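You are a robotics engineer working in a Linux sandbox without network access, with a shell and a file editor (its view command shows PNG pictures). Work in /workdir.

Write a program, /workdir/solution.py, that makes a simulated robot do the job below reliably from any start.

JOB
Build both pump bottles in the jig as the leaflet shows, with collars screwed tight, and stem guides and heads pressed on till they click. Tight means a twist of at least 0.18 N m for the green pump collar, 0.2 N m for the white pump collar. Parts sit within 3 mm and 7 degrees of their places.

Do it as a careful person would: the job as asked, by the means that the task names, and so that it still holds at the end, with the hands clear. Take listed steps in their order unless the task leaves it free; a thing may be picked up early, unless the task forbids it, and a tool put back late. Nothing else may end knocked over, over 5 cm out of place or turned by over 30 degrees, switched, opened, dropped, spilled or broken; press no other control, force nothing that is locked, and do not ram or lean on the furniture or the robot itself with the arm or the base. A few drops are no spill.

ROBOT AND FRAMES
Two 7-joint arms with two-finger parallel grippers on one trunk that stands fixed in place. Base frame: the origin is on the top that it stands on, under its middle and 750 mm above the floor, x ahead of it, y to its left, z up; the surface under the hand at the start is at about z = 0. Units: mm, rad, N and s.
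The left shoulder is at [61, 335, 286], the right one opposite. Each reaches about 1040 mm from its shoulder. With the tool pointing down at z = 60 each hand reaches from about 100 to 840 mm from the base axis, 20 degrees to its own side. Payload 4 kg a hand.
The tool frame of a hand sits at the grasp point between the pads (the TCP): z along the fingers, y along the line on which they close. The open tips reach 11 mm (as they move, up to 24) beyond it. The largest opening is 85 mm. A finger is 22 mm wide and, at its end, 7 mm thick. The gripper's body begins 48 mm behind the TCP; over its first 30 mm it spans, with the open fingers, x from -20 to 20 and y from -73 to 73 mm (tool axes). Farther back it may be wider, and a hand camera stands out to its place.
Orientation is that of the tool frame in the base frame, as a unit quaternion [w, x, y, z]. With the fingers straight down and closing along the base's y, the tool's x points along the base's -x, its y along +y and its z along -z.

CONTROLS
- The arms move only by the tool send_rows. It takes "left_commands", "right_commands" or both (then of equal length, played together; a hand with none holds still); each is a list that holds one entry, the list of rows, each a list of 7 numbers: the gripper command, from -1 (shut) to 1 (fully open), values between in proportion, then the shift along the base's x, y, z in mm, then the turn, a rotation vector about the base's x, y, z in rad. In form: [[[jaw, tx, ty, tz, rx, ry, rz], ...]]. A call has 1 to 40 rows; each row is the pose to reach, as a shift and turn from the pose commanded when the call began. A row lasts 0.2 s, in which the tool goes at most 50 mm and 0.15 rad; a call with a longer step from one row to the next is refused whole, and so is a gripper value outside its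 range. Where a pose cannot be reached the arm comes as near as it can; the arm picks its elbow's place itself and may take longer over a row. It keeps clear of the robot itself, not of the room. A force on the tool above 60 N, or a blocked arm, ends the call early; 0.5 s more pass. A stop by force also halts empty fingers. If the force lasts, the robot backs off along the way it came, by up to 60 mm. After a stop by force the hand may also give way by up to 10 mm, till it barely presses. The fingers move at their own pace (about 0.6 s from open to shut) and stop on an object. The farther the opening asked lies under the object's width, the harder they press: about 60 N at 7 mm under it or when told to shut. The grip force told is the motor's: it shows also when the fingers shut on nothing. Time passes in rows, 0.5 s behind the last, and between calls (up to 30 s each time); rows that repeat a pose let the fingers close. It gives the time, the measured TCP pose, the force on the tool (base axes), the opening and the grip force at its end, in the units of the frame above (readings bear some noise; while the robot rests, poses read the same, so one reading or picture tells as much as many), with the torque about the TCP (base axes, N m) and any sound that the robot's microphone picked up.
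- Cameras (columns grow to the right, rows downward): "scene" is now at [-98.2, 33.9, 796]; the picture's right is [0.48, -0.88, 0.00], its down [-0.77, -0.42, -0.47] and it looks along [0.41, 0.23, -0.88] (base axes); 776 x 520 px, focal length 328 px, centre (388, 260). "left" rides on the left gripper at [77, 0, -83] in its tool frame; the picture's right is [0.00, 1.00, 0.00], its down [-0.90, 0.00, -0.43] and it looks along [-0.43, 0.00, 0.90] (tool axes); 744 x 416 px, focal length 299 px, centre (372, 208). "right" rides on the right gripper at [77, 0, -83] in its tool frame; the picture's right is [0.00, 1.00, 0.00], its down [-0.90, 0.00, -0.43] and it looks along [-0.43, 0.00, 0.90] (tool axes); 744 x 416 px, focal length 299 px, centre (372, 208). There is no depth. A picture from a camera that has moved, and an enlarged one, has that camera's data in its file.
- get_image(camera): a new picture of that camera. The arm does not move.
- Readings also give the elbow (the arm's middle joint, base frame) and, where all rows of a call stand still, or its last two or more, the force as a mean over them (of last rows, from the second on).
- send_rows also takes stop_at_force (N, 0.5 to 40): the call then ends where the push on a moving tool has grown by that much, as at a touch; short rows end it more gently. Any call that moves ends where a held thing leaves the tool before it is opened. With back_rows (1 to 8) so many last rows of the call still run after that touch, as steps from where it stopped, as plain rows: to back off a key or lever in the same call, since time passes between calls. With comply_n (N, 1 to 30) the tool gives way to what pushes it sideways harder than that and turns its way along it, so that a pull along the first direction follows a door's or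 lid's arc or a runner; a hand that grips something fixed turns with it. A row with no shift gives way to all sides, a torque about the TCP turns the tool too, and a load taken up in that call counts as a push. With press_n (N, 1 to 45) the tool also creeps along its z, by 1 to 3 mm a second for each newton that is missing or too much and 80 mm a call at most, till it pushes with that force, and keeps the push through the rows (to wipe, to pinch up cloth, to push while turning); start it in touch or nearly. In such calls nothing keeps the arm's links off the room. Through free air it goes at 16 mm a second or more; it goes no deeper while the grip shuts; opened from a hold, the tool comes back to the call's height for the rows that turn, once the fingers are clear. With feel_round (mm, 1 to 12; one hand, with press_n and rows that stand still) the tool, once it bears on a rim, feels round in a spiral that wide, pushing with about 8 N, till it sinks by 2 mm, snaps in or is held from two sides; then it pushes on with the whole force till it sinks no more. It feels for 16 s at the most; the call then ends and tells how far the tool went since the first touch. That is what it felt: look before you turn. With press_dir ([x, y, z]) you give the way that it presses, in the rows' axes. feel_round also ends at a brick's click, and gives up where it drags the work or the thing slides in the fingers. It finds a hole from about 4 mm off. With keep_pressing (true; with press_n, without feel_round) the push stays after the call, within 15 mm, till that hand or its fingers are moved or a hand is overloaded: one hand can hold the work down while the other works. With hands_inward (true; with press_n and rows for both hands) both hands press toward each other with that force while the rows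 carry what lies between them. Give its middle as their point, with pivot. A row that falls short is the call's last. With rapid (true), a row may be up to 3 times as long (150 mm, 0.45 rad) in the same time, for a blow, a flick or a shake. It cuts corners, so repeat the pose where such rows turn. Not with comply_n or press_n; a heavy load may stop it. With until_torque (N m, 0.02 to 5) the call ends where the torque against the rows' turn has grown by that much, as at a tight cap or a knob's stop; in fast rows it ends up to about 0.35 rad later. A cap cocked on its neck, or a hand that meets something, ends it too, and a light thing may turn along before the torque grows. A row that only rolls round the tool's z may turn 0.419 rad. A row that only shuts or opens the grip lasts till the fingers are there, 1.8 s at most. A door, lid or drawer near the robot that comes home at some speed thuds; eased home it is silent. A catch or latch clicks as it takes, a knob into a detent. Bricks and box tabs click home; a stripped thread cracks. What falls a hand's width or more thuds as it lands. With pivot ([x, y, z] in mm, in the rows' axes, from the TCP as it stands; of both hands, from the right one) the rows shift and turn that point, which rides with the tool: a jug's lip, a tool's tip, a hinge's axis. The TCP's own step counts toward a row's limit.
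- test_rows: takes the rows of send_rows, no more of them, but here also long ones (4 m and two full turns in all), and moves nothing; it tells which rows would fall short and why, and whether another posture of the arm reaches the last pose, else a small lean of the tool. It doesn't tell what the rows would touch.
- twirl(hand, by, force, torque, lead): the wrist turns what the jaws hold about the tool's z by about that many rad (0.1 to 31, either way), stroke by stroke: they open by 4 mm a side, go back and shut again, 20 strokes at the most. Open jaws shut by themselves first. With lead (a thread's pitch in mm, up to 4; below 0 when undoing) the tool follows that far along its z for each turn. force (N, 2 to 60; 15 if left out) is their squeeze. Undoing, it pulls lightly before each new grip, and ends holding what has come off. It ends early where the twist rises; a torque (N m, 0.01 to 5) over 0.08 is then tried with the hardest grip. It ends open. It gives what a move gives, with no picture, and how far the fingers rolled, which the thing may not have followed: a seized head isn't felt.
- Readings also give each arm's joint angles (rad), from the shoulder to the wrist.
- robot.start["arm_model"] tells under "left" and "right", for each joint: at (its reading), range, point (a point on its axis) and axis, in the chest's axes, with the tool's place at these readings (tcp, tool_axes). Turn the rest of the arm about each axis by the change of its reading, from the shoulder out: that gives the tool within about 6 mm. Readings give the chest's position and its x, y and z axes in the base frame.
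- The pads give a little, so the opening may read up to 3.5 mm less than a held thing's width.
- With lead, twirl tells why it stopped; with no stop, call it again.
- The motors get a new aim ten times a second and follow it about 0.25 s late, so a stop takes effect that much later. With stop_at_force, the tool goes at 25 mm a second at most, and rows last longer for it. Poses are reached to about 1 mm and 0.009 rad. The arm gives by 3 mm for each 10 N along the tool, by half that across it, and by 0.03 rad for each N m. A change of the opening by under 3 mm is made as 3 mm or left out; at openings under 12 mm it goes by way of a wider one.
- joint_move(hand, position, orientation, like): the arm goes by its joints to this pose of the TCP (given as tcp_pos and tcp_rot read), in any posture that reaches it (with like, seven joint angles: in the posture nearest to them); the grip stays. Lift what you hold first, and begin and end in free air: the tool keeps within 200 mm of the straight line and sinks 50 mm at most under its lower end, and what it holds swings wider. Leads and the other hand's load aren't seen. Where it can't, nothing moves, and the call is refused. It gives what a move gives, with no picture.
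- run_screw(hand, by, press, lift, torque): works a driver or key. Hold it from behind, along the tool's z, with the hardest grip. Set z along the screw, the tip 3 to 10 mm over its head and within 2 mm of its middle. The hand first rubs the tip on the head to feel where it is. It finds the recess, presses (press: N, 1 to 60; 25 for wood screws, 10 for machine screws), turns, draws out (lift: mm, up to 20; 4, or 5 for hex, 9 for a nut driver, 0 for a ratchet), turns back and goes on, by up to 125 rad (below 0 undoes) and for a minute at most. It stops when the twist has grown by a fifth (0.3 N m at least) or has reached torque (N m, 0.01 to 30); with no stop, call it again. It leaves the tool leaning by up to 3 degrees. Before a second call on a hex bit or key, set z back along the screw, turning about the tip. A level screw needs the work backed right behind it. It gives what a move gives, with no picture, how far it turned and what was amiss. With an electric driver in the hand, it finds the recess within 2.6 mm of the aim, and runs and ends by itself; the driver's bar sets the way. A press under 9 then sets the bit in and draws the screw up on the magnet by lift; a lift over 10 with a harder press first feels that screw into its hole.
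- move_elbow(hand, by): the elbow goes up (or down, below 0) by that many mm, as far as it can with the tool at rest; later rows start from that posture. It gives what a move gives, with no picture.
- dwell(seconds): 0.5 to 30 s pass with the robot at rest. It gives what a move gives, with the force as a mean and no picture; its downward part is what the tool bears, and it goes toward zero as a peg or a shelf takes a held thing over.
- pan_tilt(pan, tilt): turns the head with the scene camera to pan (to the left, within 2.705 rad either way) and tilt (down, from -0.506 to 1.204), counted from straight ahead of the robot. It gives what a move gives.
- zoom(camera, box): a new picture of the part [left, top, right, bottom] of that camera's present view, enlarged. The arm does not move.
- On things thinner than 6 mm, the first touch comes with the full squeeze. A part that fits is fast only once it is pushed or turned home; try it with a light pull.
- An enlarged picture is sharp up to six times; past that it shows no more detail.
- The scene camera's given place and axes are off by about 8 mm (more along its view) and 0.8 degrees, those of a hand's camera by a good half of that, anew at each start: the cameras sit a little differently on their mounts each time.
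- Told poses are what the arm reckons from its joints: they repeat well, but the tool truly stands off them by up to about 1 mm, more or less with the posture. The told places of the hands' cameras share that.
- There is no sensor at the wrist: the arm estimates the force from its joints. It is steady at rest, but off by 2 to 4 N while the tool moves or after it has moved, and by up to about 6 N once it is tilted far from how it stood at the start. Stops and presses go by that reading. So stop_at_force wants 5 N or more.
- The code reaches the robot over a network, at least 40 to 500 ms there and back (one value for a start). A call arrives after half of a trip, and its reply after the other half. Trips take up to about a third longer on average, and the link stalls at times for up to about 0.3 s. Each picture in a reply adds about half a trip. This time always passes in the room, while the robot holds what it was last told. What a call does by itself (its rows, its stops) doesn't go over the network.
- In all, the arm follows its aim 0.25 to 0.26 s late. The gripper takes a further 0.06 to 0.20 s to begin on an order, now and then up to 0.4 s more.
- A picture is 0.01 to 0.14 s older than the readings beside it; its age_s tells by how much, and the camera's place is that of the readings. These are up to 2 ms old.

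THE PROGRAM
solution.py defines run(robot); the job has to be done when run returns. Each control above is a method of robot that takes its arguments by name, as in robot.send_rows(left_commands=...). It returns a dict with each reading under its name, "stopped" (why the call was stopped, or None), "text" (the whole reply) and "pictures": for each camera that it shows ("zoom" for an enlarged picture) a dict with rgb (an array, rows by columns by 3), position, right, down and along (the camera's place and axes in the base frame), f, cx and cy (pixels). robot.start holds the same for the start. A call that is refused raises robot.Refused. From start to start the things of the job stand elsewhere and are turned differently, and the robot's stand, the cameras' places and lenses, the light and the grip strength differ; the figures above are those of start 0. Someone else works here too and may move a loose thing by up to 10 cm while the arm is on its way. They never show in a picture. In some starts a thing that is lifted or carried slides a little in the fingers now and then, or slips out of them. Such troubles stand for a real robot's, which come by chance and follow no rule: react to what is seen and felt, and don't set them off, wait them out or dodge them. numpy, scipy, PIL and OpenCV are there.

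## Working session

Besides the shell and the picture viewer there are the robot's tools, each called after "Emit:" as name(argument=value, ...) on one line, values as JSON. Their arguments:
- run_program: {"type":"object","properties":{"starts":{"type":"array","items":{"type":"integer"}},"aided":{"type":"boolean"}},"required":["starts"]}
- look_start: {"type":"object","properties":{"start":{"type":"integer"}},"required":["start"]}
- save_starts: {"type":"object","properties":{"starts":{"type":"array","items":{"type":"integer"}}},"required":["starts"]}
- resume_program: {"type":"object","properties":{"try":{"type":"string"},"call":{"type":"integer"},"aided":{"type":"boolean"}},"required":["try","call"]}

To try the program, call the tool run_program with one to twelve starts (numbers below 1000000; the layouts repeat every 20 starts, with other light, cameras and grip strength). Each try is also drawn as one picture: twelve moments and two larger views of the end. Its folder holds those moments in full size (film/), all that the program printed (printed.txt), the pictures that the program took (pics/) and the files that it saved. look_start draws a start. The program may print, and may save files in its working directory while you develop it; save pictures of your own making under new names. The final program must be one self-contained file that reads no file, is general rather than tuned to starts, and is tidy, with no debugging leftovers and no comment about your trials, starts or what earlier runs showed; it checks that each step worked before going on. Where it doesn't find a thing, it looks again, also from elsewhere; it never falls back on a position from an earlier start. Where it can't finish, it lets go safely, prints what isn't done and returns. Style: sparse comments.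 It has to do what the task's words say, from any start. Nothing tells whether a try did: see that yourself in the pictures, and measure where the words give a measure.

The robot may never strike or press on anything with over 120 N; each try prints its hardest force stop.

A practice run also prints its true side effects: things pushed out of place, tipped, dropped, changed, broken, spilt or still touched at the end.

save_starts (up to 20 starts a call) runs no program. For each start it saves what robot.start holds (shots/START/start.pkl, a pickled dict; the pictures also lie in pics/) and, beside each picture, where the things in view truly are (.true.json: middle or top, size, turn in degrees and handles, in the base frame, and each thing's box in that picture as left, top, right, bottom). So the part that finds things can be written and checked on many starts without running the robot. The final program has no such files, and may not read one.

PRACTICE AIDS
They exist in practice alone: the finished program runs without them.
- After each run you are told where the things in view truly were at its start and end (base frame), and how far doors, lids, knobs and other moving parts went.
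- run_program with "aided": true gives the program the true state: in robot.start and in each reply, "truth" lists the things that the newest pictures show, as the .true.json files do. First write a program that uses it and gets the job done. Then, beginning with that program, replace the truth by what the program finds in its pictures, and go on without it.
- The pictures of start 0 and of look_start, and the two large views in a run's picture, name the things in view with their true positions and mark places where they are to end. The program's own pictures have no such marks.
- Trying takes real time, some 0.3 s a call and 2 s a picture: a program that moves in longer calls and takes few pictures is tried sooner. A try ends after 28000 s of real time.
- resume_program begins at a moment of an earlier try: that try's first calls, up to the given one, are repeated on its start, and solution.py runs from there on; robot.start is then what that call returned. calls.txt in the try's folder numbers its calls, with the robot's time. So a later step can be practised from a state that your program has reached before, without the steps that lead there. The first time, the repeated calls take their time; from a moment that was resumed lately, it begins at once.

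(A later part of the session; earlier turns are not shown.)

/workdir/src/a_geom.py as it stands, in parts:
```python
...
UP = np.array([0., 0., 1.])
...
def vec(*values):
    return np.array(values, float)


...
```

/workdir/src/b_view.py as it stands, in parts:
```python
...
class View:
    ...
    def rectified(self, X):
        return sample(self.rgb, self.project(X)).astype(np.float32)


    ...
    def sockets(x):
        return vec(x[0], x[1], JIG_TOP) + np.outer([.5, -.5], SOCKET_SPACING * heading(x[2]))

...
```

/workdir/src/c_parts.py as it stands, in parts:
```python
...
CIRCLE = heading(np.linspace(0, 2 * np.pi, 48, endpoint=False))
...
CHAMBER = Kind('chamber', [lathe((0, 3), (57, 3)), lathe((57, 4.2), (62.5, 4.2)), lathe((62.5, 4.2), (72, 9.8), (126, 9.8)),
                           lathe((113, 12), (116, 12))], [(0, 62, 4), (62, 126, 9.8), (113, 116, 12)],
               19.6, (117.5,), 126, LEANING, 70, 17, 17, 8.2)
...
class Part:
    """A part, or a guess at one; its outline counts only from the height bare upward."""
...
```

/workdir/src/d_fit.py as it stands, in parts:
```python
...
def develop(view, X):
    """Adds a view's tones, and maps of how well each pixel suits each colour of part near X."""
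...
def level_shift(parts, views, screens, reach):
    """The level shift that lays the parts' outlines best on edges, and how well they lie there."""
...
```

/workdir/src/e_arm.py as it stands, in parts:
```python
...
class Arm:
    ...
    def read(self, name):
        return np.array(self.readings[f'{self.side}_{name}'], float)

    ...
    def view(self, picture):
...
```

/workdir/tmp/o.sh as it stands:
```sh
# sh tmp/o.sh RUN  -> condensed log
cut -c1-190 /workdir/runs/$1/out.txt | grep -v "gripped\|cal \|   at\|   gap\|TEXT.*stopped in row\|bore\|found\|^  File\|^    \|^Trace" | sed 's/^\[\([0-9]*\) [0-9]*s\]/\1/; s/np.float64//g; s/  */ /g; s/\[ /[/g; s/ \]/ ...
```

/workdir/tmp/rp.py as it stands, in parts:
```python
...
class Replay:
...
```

View /workdir/tmp/a.png

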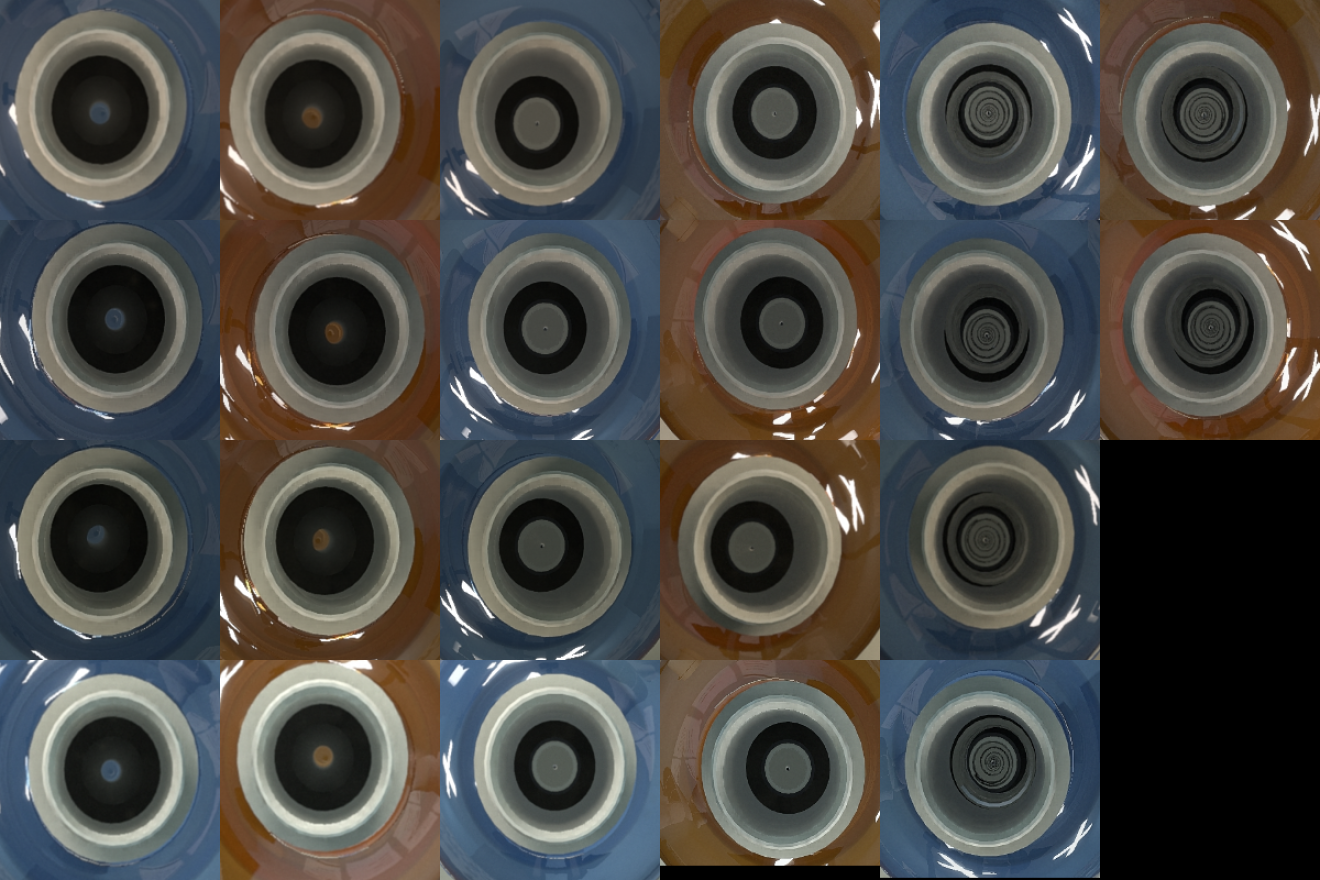

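```bash
cd /workdir && python3 -m tmp.mv 024_start19 'white spout' | tail -8; sh tmp/o.sh 024_start19 | tail -14 | cut -c1-140; cat > tmp/t3.py <<'PY'
from tmp.rp import *
for run in ('024_start19','024_start9','024_start121','024_start106'):
    r=Replay(run)
    ids=[int(x) for x in re.findall(r'bore \[.*?\] (\d+)',open(r.dir+'/out.txt').read())]
    for k,i in enumerate(ids):
        v=develop(r.view(i),vec(278,250,143)); c=r.sockets[k%2]*vec(1,1,0)
        ch=Part(CHAMBER,'cream',c+17*UP,bare=113); sh,sc=level_shift([ch],[v],(),5); c=c+sh
        def ring(rad,z): return v.rectified(c+z*UP+np.array(rad)[:,None,None]*CIRCLE).mean(-1)
        wall=np.median(ring([9],143))
        print(run[-5:],k//2,round(sc,2),'wall %.0f'%wall,(np.median(ring(np.arange(1,8.6,.75),89),1)/wall),'q30 %.2f'%(np.percentile(ring([6.2,6.6,7],95),40)/wall), 'ripple %.3f'%(abs(np.diff(ring(np.arange(.8,3.3,.15),89),axis=0)).mean()/np.median(ring([2,3],89))))
PY
python3 -m tmp.t3
```

```text
622 (prev seen 621) white spout head (277.0, 216.0, 181.0, -90.0, 0)
624 (prev seen 623) white spout head (278.0, 216.0, 178.0, -90.0, 0)
626 (prev seen 625) white spout head (278.0, 216.0, 176.0, -90.0, 1)
627 (prev seen 626) white spout head (278.0, 216.0, 174.0, -90.0, 1)
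629 (prev seen 628) white spout head (279.0, 216.0, 170.0, -90.0, 0)
630 (prev seen 629) white spout head (277.0, 217.0, 170.0, -90.0, 0)
632 (prev seen 631) white spout head (275.0, 218.0, 171.0, -90.0, 0)
633 (prev seen 632) white spout head (277.0, 215.0, 171.0, -85.0, 1)
609 plan 0.47382170724291167
614 take white head left slant 0.00 37.0 [451.6 85.03 13.42] [-0. -0. 1.] [-1.44 -0.27 1.04 -0. -0. -0.] 0.91
621 in hand False [0. 0.5 0.] 0.71 [0.2 -0.02 0.26 -0. -0. -0.01]
621 sight [-0.7 1. 0.] 0.55 [277.39 203.92]
624 over [-0.16 0.57 171.16] [-0.14 -0.06 100.]
625 felt [1.04 0.37 167.26] True [-0.3 -0.9 1.8]
626 press 10 [1.09 -0.58 166.56] [0.2 -0.2 9.5]
627 press 17 [1.94 -0.23 165.66] [-0.5 -1.1 15.5]
628 press 24 [1.34 -0.03 164.56] [-0.6 -0.8 25.4]
629 press 31 [1.79 -0.28 163.16] [-0.8 -1.7 29.8]
630 TEXT send_rows ['heard: snap']
630 press 38 [2.09 -0.08 159.16] [-0.4 0.1 36.1]
638 check white head [1.18 -1.73 -0.99 -0.02 -0.02 -0.02] [0.51 0.41]
639 cpu 91
art19 0 0.86 wall 157 [0.42 0.33 0.22 0.2  0.17 0.15 0.12 0.11 0.11 0.1  0.48] q30 0.10 ripple 0.078
art19 0 0.85 wall 152 [0.4  0.32 0.23 0.2  0.18 0.16 0.12 0.11 0.12 0.12 0.48] q30 0.11 ripple 0.068
art19 1 0.83 wall 130 [0.59 0.59 0.58 0.59 0.63 0.19 0.12 0.1  0.1  0.11 0.52] q30 0.10 ripple 0.008
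art19 1 0.87 wall 155 [0.52 0.52 0.52 0.52 0.54 0.16 0.12 0.11 0.11 0.11 0.45] q30 0.10 ripple 0.021
art19 2 0.86 wall 153 [0.45 0.53 0.49 0.52 0.54 0.17 0.17 0.4  0.4  0.39 0.43] q30 0.39 ripple 0.166
art19 2 0.87 wall 129 [0.49 0.59 0.58 0.5  0.53 0.2  0.15 0.41 0.46 0.43 0.46] q30 0.42 ripple 0.149
tart9 0 0.87 wall 129 [0.46 0.26 0.19 0.17 0.15 0.12 0.1  0.09 0.09 0.09 0.44] q30 0.09 ripple 0.147
tart9 0 0.87 wall 124 [0.42 0.28 0.2  0.17 0.15 0.13 0.1  0.1  0.09 0.09 0.46] q30 0.09 ripple 0.134
tart9 1 0.87 wall 131 [0.53 0.53 0.53 0.53 0.53 0.16 0.12 0.1  0.1  0.09 0.49] q30 0.09 ripple 0.019
tart9 1 0.88 wall 124 [0.51 0.51 0.51 0.51 0.57 0.15 0.1  0.09 0.09 0.09 0.47] q30 0.09 ripple 0.020
tart9 2 0.89 wall 120 [0.42 0.52 0.52 0.38 0.56 0.29 0.22 0.39 0.37 0.28 0.43] q30 0.35 ripple 0.163
tart9 2 0.9 wall 136 [0.37 0.46 0.46 0.33 0.48 0.16 0.13 0.35 0.31 0.26 0.41] q30 0.31 ripple 0.159
rt121 0 0.91 wall 140 [0.34 0.24 0.17 0.15 0.13 0.11 0.08 0.08 0.07 0.07 0.42] q30 0.07 ripple 0.094
rt121 0 0.9 wall 153 [0.36 0.26 0.2  0.17 0.15 0.13 0.1  0.1  0.1  0.09 0.44] q30 0.09 ripple 0.086
rt121 1 0.88 wall 122 [0.51 0.51 0.51 0.51 0.55 0.15 0.1  0.09 0.09 0.08 0.45] q30 0.08 ripple 0.016
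rt121 1 0.9 wall 150 [0.43 0.43 0.43 0.43 0.45 0.13 0.09 0.08 0.08 0.09 0.35] q30 0.08 ripple 0.018
rt121 2 0.91 wall 127 [0.39 0.43 0.37 0.42 0.48 0.12 0.1  0.32 0.37 0.35 0.34] q30 0.35 ripple 0.091
rt106 0 0.88 wall 196 [0.41 0.29 0.2  0.17 0.15 0.13 0.1  0.1  0.1  0.11 0.41] q30 0.10 ripple 0.105
rt106 0 0.89 wall 211 [0.38 0.31 0.21 0.18 0.16 0.14 0.12 0.11 0.11 0.12 0.43] q30 0.11 ripple 0.090
rt106 1 0.9 wall 201 [0.43 0.43 0.43 0.43 0.47 0.14 0.09 0.09 0.09 0.1  0.39] q30 0.09 ripple 0.014
rt106 1 0.87 wall 162 [0.48 0.48 0.48 0.47 0.54 0.15 0.11 0.1  0.1  0.09 0.44] q30 0.10 ripple 0.016
rt106 2 0.91 wall 140 [0.4  0.52 0.51 0.52 0.58 0.14 0.1  0.36 0.4  0.4  0.42] q30 0.39 ripple 0.236
```

```bash
cd /workdir; wc -l src/*; cat mk.sh
```

```text
  213 src/a_geom.py
  165 src/b_view.py
  126 src/c_parts.py
  254 src/d_fit.py
  213 src/e_arm.py
  156 src/f_plan.py
  210 src/g_room.py
  275 src/h_job.py
   35 src/spy.py
 1647 total
# sh mk.sh -> final solution.py ; sh mk.sh dev [extra.py] -> with logging
cd /workdir
python3 - "$@" <<'PY'
import sys,glob
dev=len(sys.argv)>1
files=sorted(glob.glob('src/?_*.py'))+sys.argv[2:]+(['src/spy.py'] if dev else [])
s='\n\n\n'.join(open(f).read().strip('\n') for f in files)+'\n'
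if not dev:
    s=''.join(l for l in s.splitlines(True) if not l.rstrip().endswith('#dbg')).replace('Refused as refusal','Refused')
open('solution.py','w').write(s); compile(s,'solution.py','exec'); print(len(s.splitlines()),'lines')
PY
```

```bash
cd /workdir; cat src/a_geom.py src/b_view.py src/c_parts.py
```

```text
"""Builds both pump bottles in the jig, following the leaflet."""
import copy
from dataclasses import dataclass

import cv2
import numpy as np
from scipy import ndimage
from scipy.optimize import least_squares
from scipy.spatial.distance import cdist
from scipy.spatial.transform import Rotation

UP = np.array([0., 0., 1.])


class Trouble(Exception):
    """A step did not go as planned."""


# ---------------------------------------------------------------- geometry

def vec(*values):
    return np.array(values, float)


def norm(v):
    return np.linalg.norm(v, axis=-1)


def unit(v):
    return v / np.maximum(norm(v), 1e-9)[..., None]


def heading(angle):
    return np.stack([np.cos(angle), np.sin(angle), 0 * np.asarray(angle)], -1)


def turn(rotvec):
    rotvec = np.asarray(rotvec, float)
    return Rotation.from_rotvec(rotvec.reshape(-1, 3)).as_matrix().reshape(rotvec.shape + (3,))


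def about(axis, angle):
    return turn(np.asarray(angle, float)[..., None] * np.eye(3)[axis])


def rotvec(R):
    return Rotation.from_matrix(R).as_rotvec()


def swing(a, b):
    """The smallest turn that takes direction a to direction b."""
    cross = np.cross(a, b)
    return turn(unit(cross + 1e-7 * vec(1, 0, 0)) * np.arctan2(norm(cross), (a * b).sum(-1))[..., None])


def lean(axis):
    return np.arccos(np.clip(axis[..., 2], -1, 1))


def wrap(angle):
    return (angle + np.pi) % (2 * np.pi) - np.pi


def grid(*axes):
    return np.stack(np.meshgrid(*axes, indexing='ij'), -1).astype(float)


def apply(R, v):
    return (R @ v[..., None])[..., 0]


def cheapest(cost, count):
    """Indices of the lowest costs; 99 and more means impossible."""
    order = np.argsort(cost, axis=None)[:count]
    return np.unravel_index(order[cost.flat[order] < 99], cost.shape)


def outside(q):
    return norm(np.maximum(q, 0)) + np.minimum(q.max(-1), 0)


class Box:
    def __init__(self, centre, R, half):
        self.centre, self.R, self.half = centre, R, vec(*half)
        self.size = norm(self.half)

    def distance(self, X):
        return outside(abs((X - self.centre) @ self.R) - self.half)

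    def hides(self, eye, X):
        """Whether the box lies between the eye and each point."""
        start, ray = (eye - self.centre) @ self.R, (X - eye) @ self.R + 1e-9
        a, b = (-self.half - start) / ray, (self.half - start) / ray
        return np.maximum(np.minimum(a, b).max(-1), 0) < np.minimum(np.maximum(a, b).min(-1), 1)


class Rod:
    """A cylinder from a to b, grown all round by pad."""

    def __init__(self, a, b, radius, pad=0.):
        self.centre, self.axis, self.half = (a + b) / 2, unit(b - a), norm(b - a) / 2
        self.radius, self.pad = radius, pad
        self.size = np.hypot(self.half, radius) + pad

    def distance(self, X):
        d = X - self.centre
        along = d @ self.axis
        across = np.sqrt(np.maximum((d * d).sum(-1) - along ** 2, 0))
        return outside(np.stack([across - self.radius, abs(along) - self.half], -1)) - self.pad


def ball(centre, radius):
    return Rod(centre, centre + UP / 1000, 0, radius)


def block(low, high):
    low, high = vec(*low), vec(*high)
    return Box((low + high) / 2, np.eye(3), (high - low) / 2)


def clearance(X, radii, solids, cap=25.):
    """Least distance of each set of spheres (..., n, 3) from the solids."""
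    flat, r = X.reshape(-1, 3), np.broadcast_to(radii, X.shape[:-1]).ravel()
    least = np.full(len(flat), cap)
    square = (flat * flat).sum(1)
    for s in solids:
        near = np.flatnonzero(square - 2 * flat @ s.centre + s.centre @ s.centre < (s.size + r + cap) ** 2)
        least[near] = np.minimum(least[near], s.distance(flat[near]) - r[near])
    return least.reshape(X.shape[:-1]).min(-1)


def tightness(room):
    """The cost of passing so near to something; the margins may be used up where there is no other way."""
    return np.maximum(14 - room, 0) / 8 + np.maximum(-room, 0) + 99 * (room < -5)


# ---------------------------------------------------------------- the arms' shape and reach

UPPER_ARM, FOREARM, HAND = 420.8, 314.4, 309.5
SHOULDER = {'left': vec(60, 330, 285.8), 'right': vec(60, -330, 285.8)}
JOINT_SIGNS = {'left': vec(-1, 1, 1, 1, 1, 1, 1), 'right': vec(1, 1, -1, 1, -1, 1, -1)}
PAD_HALF = 11.


def tip_reach(gap):
    return np.sqrt(57.15 ** 2 - (gap / 2 - 5.85) ** 2) - 32.85


def finger_points(gap):
    face = [(2.5, 0), (7.5, .2), (10, 2)] + [(x, back) for x in (4, PAD_HALF) for back in (8, 18, 28)]
    return np.array([(i * x, j * (gap / 2 + y), tip_reach(gap) - back) for x, back in face
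                     for y in ((0, 7, 14) if back > 7 else (0, 3.5, 7)) for i in (-1, 1) for j in (-1, 1)])


def hand_spheres(gap):
    """Centres in the tool frame and radii, margins included."""
    link, knuckle = vec(gap / 2 + 19, tip_reach(gap) - 48), vec(48 + gap / 12, -66 - gap / 5)
    paired = [(0, *link, 20), (0, *(link + knuckle) / 2, 21), (0, *knuckle, 23), (0, 12, -68, 25), (58, 22, -145, 31)]
    single = [(0, 0, -105, 44), (0, 0, -145, 44), (-41, 0, -92, 27), (-41, 0, -112, 27), (77, 0, -94, 30)]
    single += [(0, 0, -z, 50) for z in (190, 230, 270, HAND)]
    rows = np.array(single + paired + [(x, -y, z, r) for x, y, z, r in paired])
    return rows[:, :3], rows[:, 3]


def arm_spheres(side, elbow, wrist):
    upper = [SHOULDER[side] + f * (elbow - SHOULDER[side]) for f in (.4, .6, .8, 1)]
    lower = [elbow + f * (wrist - elbow) for f in (.25, .5, .75)]
    return np.stack(upper + lower, -2), vec(55, 55, 60, 68, 58, 50, 50)


def forward(side, u):
    """Tool place, tool axes, elbow and wrist for joint angles u."""
    upper = about(2, u[..., 0]) @ about(1, u[..., 1])
    lower = upper @ about(2, u[..., 2]) @ about(1, u[..., 3])
    R = lower @ about(2, u[..., 4]) @ about(1, u[..., 5]) @ about(2, u[..., 6] - np.pi)
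    elbow = SHOULDER[side] + UPPER_ARM * upper[..., 2]
    wrist = elbow + FOREARM * lower[..., 2]
    return wrist + HAND * R[..., 2], R, elbow, wrist


def inverse(side, p, R, swivel):
    """Joint angles with the elbow swung to the left by swivel, and the margin to the arm's limits in mm."""
    w = p - HAND * R[..., 2] - SHOULDER[side]
    d = norm(w)
    along = (d * d + UPPER_ARM ** 2 - FOREARM ** 2) / (2 * d)
    out = np.sqrt(np.maximum(UPPER_ARM ** 2 - along ** 2, 1))
    left = unit(np.cross(UP, w))
    e = along[..., None] * unit(w) + out[..., None] * (np.cos(swivel) * np.cross(unit(w), left) + np.sin(swivel) * left)
    back = np.where((unit(e[..., :2]) * unit(w[..., :2])).sum(-1) < -.3, -1, 1)
    u1, u2 = np.arctan2(back * e[..., 1], back * e[..., 0]), back * lean(unit(e))
    upper = about(2, u1) @ about(1, u2)
    f = unit(apply(upper.swapaxes(-1, -2), w - e))
    u3, u4 = np.arctan2(f[..., 1], f[..., 0]), lean(f)
    M = (upper @ about(2, u3) @ about(1, u4)).swapaxes(-1, -2) @ R @ about(2, np.pi)
    flip = np.where(abs(np.arctan2(M[..., 1, 2], M[..., 0, 2])) > 2.2, -1, 1)
    u5, u6 = np.arctan2(flip * M[..., 1, 2], flip * M[..., 0, 2]), flip * lean(M[..., 2])
    u7 = np.arctan2(flip * M[..., 2, 1], -flip * M[..., 2, 0])
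    u = np.stack([u1, u2, u3, u4, u5, u6, u7], -1)
    joints = (vec(2.6, 2.1, 2.6, 9, 2.6, 1.95, 2.9) - abs(u)).min(-1)
    return u, np.minimum.reduce([d - 246, 730 - d, 100 * joints, 100 * (abs(u6) - .2)])


def awkwardness(u):
    """Grows where the arm winds itself up or leans back over its shoulder."""
    return np.maximum(abs(u[..., [0, 2, 4]]) - vec(1.4, .9, 1.3), 0).sum(-1) + 2 * np.maximum(-u[..., 1], 0)


def finger_boxes(p, R, gap):
    """What the fingers hide from their own camera."""
    tip = tip_reach(gap)
    blocks = [((gap / 2 + 3.5, tip - 20), (PAD_HALF + .4, 3.9, 20.4)), ((gap / 2 + 10, tip - 28), (PAD_HALF, 5, 22)),
              ((gap / 2 + 22, tip - 55), (17, 22, 22))]
    return [Box(p + R @ vec(0, side * y, z), R, half) for (y, z), half in blocks for side in (-1, 1)]


# ---------------------------------------------------------------- pictures

class View:
    """A picture with its camera's corrected place and axes."""

    def __init__(self, picture, cast=np.zeros(3)):
        self.rgb = np.asarray(picture['rgb'])
        self.height, self.width = self.rgb.shape[:2]
        self.f = picture['f']
        self.middle = vec(picture['cx'] - .5, picture['cy'] - .5)
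        axes = np.stack([picture['right'], picture['down'], picture['along']], 1)
        self.told = vec(*picture['position']), Rotation.from_matrix(axes).as_matrix()
        self.eye, self.axes = self.told
        self.cast, self.hand, self.screens = cast, None, []

    def correct(self, correction):
        place, axes = self.told
        self.eye, self.axes = place + axes @ correction[:3], axes @ turn(correction[3:] / 100)

    def project(self, X):
        q = (X - self.eye) @ self.axes
        return q[..., :2] / np.maximum(q[..., 2:], 1) * self.f + self.middle

    def scale(self, X):
        """Pixels to the millimetre at X."""
        return self.f / np.maximum((X - self.eye) @ self.axes[:, 2], 1)

    def rays(self, uv):
        return np.concatenate([(uv - self.middle) / self.f, np.ones(uv.shape[:-1] + (1,))], -1) @ self.axes.T

    def on_plane(self, uv, z):
        ray = self.rays(uv)
        return self.eye + ray * ((z - self.eye[2]) / ray[..., 2:])

    def shows(self, uv, border=3):
        return ((uv > border) & (uv < vec(self.width, self.height) - 1 - border)).all(-1)

    def rectified(self, X):
        return sample(self.rgb, self.project(X)).astype(np.float32)


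def sample(image, uv):
    flat = uv.reshape(-1, 2).astype(np.float32)
    count = len(flat)
    flat = np.pad(flat, ((0, -count % 512), (0, 0))).reshape(-1, 512, 2)
    values = cv2.remap(image, flat, None, cv2.INTER_LINEAR, borderMode=cv2.BORDER_REPLICATE)
    return values.reshape(-1, *image.shape[2:])[:count].reshape(uv.shape[:-1] + image.shape[2:])


def tones(rgb):
    """Log brightness, redness and blueness."""
    r, g, b = np.moveaxis(np.log(rgb.astype(np.float32) + 8), -1, 0)
    return np.stack([(r + g + b) / 3, r - g, b - g], -1)


def strongest(values, offsets):
    """Where each row of values peaks, between the samples, and how high; the ends do not count."""
    rows, index = np.arange(len(values)), values[:, 1:-1].argmax(1) + 1
    a, b, c = (values[rows, index + k] for k in (-1, 0, 1))
    place = index + np.clip(.5 * (a - c) / np.minimum(a - 2 * b + c, -1e-9), -1, 1)
    return np.interp(place, np.arange(len(offsets)), offsets), b * (b >= np.maximum(a, c))


def bright_edge(view, X, toward, reach):
    """Pixels near the points X where the picture turns brighter toward the given side, and which points have one."""
    offsets = np.linspace(-reach, reach, 61)
    bright = view.rectified(X[:, None] + toward[:, None] * offsets[:, None]).sum(-1)
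    shift, strength = strongest(ndimage.gaussian_filter1d(bright, 3, axis=1, order=1, mode='nearest'), offsets)
    uv = view.project(X + toward * shift[:, None])
    return uv, view.shows(uv) & (strength > .5 * np.median(strength))


# ---------------------------------------------------------------- the jig and the room round it

JIG_TOP, RING_RADIUS, SOCKET_SPACING = 32., 40., 94.


def find_rings(view, centre, reach, step):
    """Rough centres of the blue and the orange ring, or None."""
    span = np.arange(-reach, reach, step)
    X = grid(centre[0] + span, centre[1] + span, [JIG_TOP])[:, :, 0]
    rgb = view.rectified(X)
    blue = (rgb[..., 2] - rgb[..., 0]) / (rgb.sum(-1) + 30) * view.shows(view.project(X))
    radius = norm(grid(*[np.arange(-(48 // step), 48 // step + 1) * step] * 2))
    band, round_it = (abs(radius - 36.5) < 3), (abs(radius - 44) < 2.5) | (abs(radius - 29.5) < 2)
    kernel = (band / band.sum() - round_it / round_it.sum()).astype(np.float32)
    response = cv2.filter2D(blue.astype(np.float32), -1, kernel)

    def peaks(r):
        at = np.argwhere((r == ndimage.maximum_filter(r, 7)) & (r > .025))
        return [(r[i, j], X[i, j]) for i, j in at]
    pairs = [(min(a, b), A, B) for a, A in peaks(response) for b, B in peaks(-response)
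             if abs(norm(A - B) - SOCKET_SPACING) < 7]
    return np.array(max(pairs, key=lambda pair: pair[0])[1:]) if pairs else None


def ring_edge(view, centre):
    """Pixels on the outer edge of a coloured ring."""
    rays = heading(np.linspace(0, 2 * np.pi, 90, endpoint=False))
    uv, found = bright_edge(view, centre + RING_RADIUS * rays, rays, 3.)
    return uv[found]


def pad_misfit(view, gap):
    """Finds two sharp edges on each fingertip; returns a function that tells how far off the camera sees them."""
    p, R = view.hand
    rows = [(side * (gap / 2 + 1.35), z, side, 0) for side in (-1, 1) for z in np.linspace(8, 34, 12)]
    rows += [(side * (gap / 2 + y), 37.4, 0, 1) for side in (-1, 1) for y in np.linspace(2.7, 5.7, 10)]
    X = p + np.array([(PAD_HALF, y, tip_reach(gap) - z) for y, z, _, _ in rows]) @ R.T
    toward = np.array([(0, y, z) for _, _, y, z in rows]) @ R.T
    uv, found = bright_edge(view, X, toward, 2.5)

    def misfit(correction):
        view.correct(correction)
        return 8 * ((view.eye - X) * unit(np.cross(view.rays(uv), np.cross(toward, R[:, 0])))).sum(1)[found]
    return misfit


def fit_rings(views, edges, rough, correction=None, more=lambda correction: []):
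    """Socket centres from the rings' edges; without a correction given, the camera's is fitted too."""
    blue, orange = rough

    def sockets(x):
        return vec(x[0], x[1], JIG_TOP) + np.outer([.5, -.5], SOCKET_SPACING * heading(x[2]))

    def misfit(x):
        parts = [[4 * (x[3] - RING_RADIUS)]]
        if correction is None:
            parts += [x[4:] / vec(8, 8, 12, 1, 1, 1), more(x[4:])]
        for view, rings in zip(views, edges):
            view.correct(x[4:] if correction is None else correction)
            parts += [norm(view.on_plane(uv, JIG_TOP) - c) - x[3] for uv, c in zip(rings, sockets(x))]
        return np.concatenate(parts)
    x = np.r_[(blue + orange)[:2] / 2, np.arctan2(*(blue - orange)[1::-1]), RING_RADIUS, np.zeros(6 * (correction is None))]
    for scale in (2., .5):
        x = least_squares(misfit, x, loss='soft_l1', f_scale=scale).x
    return sockets(x), x[4:], np.median(abs(misfit(x)))


def best_border(view, score, origins, directions, length):
    """Of the given lines on the table, the one across which score rises most (toward the line's left)."""
    along = np.linspace(*length, 60)[:, None]
    best = -np.inf, None, None
    for direction in directions:
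        left = np.cross(UP, direction)
        line = origins[:, None, None] + (along * direction)[:, None] + vec(-11, -5, 5, 11)[:, None] * left
        values = score(tones(view.rectified(line)))
        rise = np.maximum(values[..., 2:].min(-1) - values[..., :2].max(-1), 0).mean(1)
        rise = ndimage.gaussian_filter1d(rise, 1.5)
        best = max(best, (rise.max(), origins[rise.argmax()], left), key=lambda b: b[0])
    return best


def room_borders(view, jig):
    """The foot lines of the wall and of the leaflet, each as a point and the way into it."""
    def not_wood(t):
        return 1 - np.clip((t[..., 1] - t[..., 2] - .3) / .2, 0, 1)
    foot = vec(jig[0], jig[1], 0)
    wall = best_border(view, not_wood, foot + np.outer(np.arange(250, 600, 2), [0, 1, 0]),
                       heading(np.radians(np.arange(-4, 5))), (100, 480))
    leaflet = best_border(view, lambda t: not_wood(t) * (t[..., 0] > 4.2), foot + np.outer(np.arange(150, 450, 2), [1, 0, 0]),
                          heading(np.radians(np.arange(-110, -69, 2))), (-90, 230))
    return wall, leaflet
# ---------------------------------------------------------------- the parts

CIRCLE = heading(np.linspace(0, 2 * np.pi, 48, endpoint=False))


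def lathe(*profile):
    """Points of a convex solid of revolution, from pairs of height and radius."""
    return np.concatenate([r * CIRCLE + z * UP for z, r in profile])


@dataclass(eq=False)
class Kind:
    """A shape in its own frame: the origin at its foot, z along its axis, x along a spout."""
    name: str
    pieces: list        # convex, for its outline
    rods: list          # from, to and radius, for keeping clear of it
    width: float        # between the fingers
    levels: tuple       # how low the fingers may come on it, the best first
    top: float          # how high it has that width
    slants: tuple       # of the hand against its axis
    entry: float        # its foot's height over the table where it may first touch the pump,
    rest: float         # where it is put down
    seat: float         # and where it ends
    mouth: float = 0.

    def __post_init__(self):
        self.height = max(piece[:, 2].max() for piece in self.pieces)


SPOUT = np.array([(x, side * y, z) for x, y, low, high in ((8, 8.3, 18.5, 21), (17, 5.3, 18, 21.5), (36.8, 2.5, 17.2, 20))
                  for side in (-1, 1) for z in (low, high)])
SPHERE = [(4.4 - 4.4 * np.cos(a), 4.4 * np.sin(a)) for a in np.linspace(.2, np.pi - .2, 9)]

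SQUARE, LEANING, ANY = (0, .2), (0, .25, .5), (0, .25, .5, .8, 1.08, 1.32, 1.57)

BOTTLE = Kind('bottle', [lathe((0, 26), (3, 29), (88, 29), (95, 26.5), (100, 21), (104, 12)), lathe((104, 12), (122, 12))],
              [(0, 94, 29), (94, 103, 24), (103, 122, 12)], 24, (106.5, 110), 122, ANY, 36, 8, 8, 12)
CHAMBER = Kind('chamber', [lathe((0, 3), (57, 3)), lathe((57, 4.2), (62.5, 4.2)), lathe((62.5, 4.2), (72, 9.8), (126, 9.8)),
                           lathe((113, 12), (116, 12))], [(0, 62, 4), (62, 126, 9.8), (113, 116, 12)],
               19.6, (117.5,), 126, LEANING, 70, 17, 17, 8.2)
BALL = Kind('ball', [lathe(*SPHERE)], [(0, 8.8, 4.4)], 8.8, (2,), 8.8, (0,), 146, 84.6, 84.6)
SPRING = Kind('spring', [lathe((.5, 6.8), (29.5, 6.8))], [(0, 30, 6.8)], 13.6, (15, 18, 12, 8.5), 30, ANY, 146, 90, 90)
PISTON = Kind('piston', [lathe((0, 4), (45, 4)), lathe((6, 7.8), (16.5, 7.8)), lathe((45, 3.2), (54, 3.2))],
              [(0, 54, 4), (6, 16.5, 7.8)], 8, (31.5, 35, 26, 20), 45, ANY, 145, 114, 114, 2)
COLLAR = Kind('collar', [lathe((0, 14.65), (17, 14.65), (18.5, 13.5))], [(0, 18.5, 14.6)],
              29.1, (6, 9.5), 17, SQUARE, 146, 121, 114.5, 10.3)
GUIDE = Kind('guide', [lathe((0, 11.8), (11, 11.8), (12, 10.9))], [(0, 12, 11.8)], 23.6, (4, 6), 11.5, SQUARE, 171, 135, 134, 4.4)
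HEAD = Kind('head', [lathe((0, 5.4), (8.5, 5.4)), lathe((8.5, 10.8), (18, 10.8)), lathe((18.4, 12.2), (21, 11.1), (22, 6)),
                     SPOUT[:8], SPOUT[4:]], [(0, 8.5, 5.4), (8.5, 22, 12)], 24, (11, 14.5), 21, SQUARE, 171, 166, 159.5)
SOCKET = Kind('socket', [lathe((0, RING_RADIUS))], [], 0, (), 0, (), 0, JIG_TOP, JIG_TOP)
ORDER = BOTTLE, CHAMBER, BALL, SPRING, PISTON, COLLAR, GUIDE, HEAD
RACK_TOP, CHAMBER_BARE, MOUTH = 128., 113., 143.


class Part:
    """A part, or a guess at one; its outline counts only from the height bare upward."""

    def __init__(self, kind, colour, foot=np.zeros(3), R=np.eye(3), bare=0.):
        self.kind, self.colour, self.foot, self.R, self.bare = kind, colour, foot, R, bare
        self.score = 0.

    def __str__(self):
        return f'{self.colour} {self.kind.name}' if self.colour in ('blue', 'brown', 'green', 'white') else self.kind.name

    def at(self, height):
        return self.foot + height * self.R[:, 2]

    def middle(self):
        return self.at((self.kind.height + self.bare) / 2)

    def points(self):
        P = np.concatenate(self.kind.pieces)
        return self.foot + P[P[:, 2] >= self.bare] @ self.R.T

    def solids(self):
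        rods = [Rod(self.at(low), self.at(high), r) for low, high, r in self.kind.rods]
        if self.kind is HEAD:
            rods.append(Rod(self.at(19), self.at(18) + 37 * self.R[:, 0], 4.5))
        return rods

    def spheres(self):
        rows = [(*self.at(h), r + 2) for low, high, r in self.kind.rods for h in np.linspace(low + r / 2, high, 2 + int((high - low) / 25))]
        rows = np.array(rows + [(*self.at(19) + 28 * self.R[:, 0], 11)] * (self.kind is HEAD))
        return rows[:, :3], rows[:, 3]

    def carried(self, p, R):
        """A copy, taken from the frame at p with axes R into the outer one."""
        return Part(self.kind, self.colour, p + R @ self.foot, R @ self.R)

    def screens(self):
        """Boxes that stand for it where it hides something."""
        boxes = [Box(self.at((low + high) / 2), self.R, (.9 * r, .9 * r, (high - low) / 2)) for low, high, r in self.kind.rods]
        return boxes + ([Box(self.at(19) + 23 * self.R[:, 0], self.R, (14, 6, 3))] if self.kind is HEAD else [])

    def outline(self, view, screens=()):
        """Points on its visible outline, their pixels, outward normals, and which of them rim its mouth."""
        clouds = [self.foot + piece @ self.R.T for piece in self.kind.pieces]
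        if self.kind.mouth and (view.eye - self.at(self.kind.height)) @ self.R[:, 2] > 30:
            clouds.append(self.at(self.kind.height) + self.kind.mouth * CIRCLE @ self.R.T)
        hulls = []
        for X in clouds:
            uv = view.project(X)
            order = cv2.convexHull(uv.astype(np.float32), returnPoints=False)[:, 0]
            order = np.r_[order, order[0]]
            step = np.diff(uv[order], axis=0)
            hulls.append((X[order], uv[order], unit(step[:, ::-1] * vec(1, -1)), np.r_[0, np.cumsum(norm(step))]))
        scale, rows = view.scale(self.middle()), []
        spacing = scale * (1 + (self.kind.height - self.bare) / 50)
        for k, (X, uv, normals, run) in enumerate(hulls):
            at = np.arange(spacing / 2, run[-1], spacing)
            edge = np.searchsorted(run, at) - 1
            share = ((at - run[edge]) / np.diff(run)[edge])[:, None]
            points = X[edge] + share * (X[edge + 1] - X[edge])
            pixels, inner = view.project(points), k == len(self.kind.pieces)
            keep = (points - self.foot) @ self.R[:, 2] >= self.bare - .1
            for j, (_, corners, outward, _) in enumerate(hulls[:len(self.kind.pieces)]):
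                if j != k and not inner:
                    keep &= (pixels @ outward.T - (corners[:-1] * outward).sum(1)).max(1) > .4 * scale
            rows.append((points[keep], pixels[keep], normals[edge][keep], np.full(keep.sum(), inner)))
        X, uv, n, inner = (np.concatenate(column) for column in zip(*rows))
        keep = view.shows(uv, 1.5 * scale)
        beside = X + .7 * n @ view.axes[:, :2].T
        for screen in (*view.screens, *screens):
            if norm(np.cross(screen.centre - view.eye, unit(self.middle() - view.eye))) < screen.size + self.kind.height / 2 + 30:
                keep &= ~screen.hides(view.eye, beside)
        return X[keep], uv[keep], n[keep], inner[keep]
```

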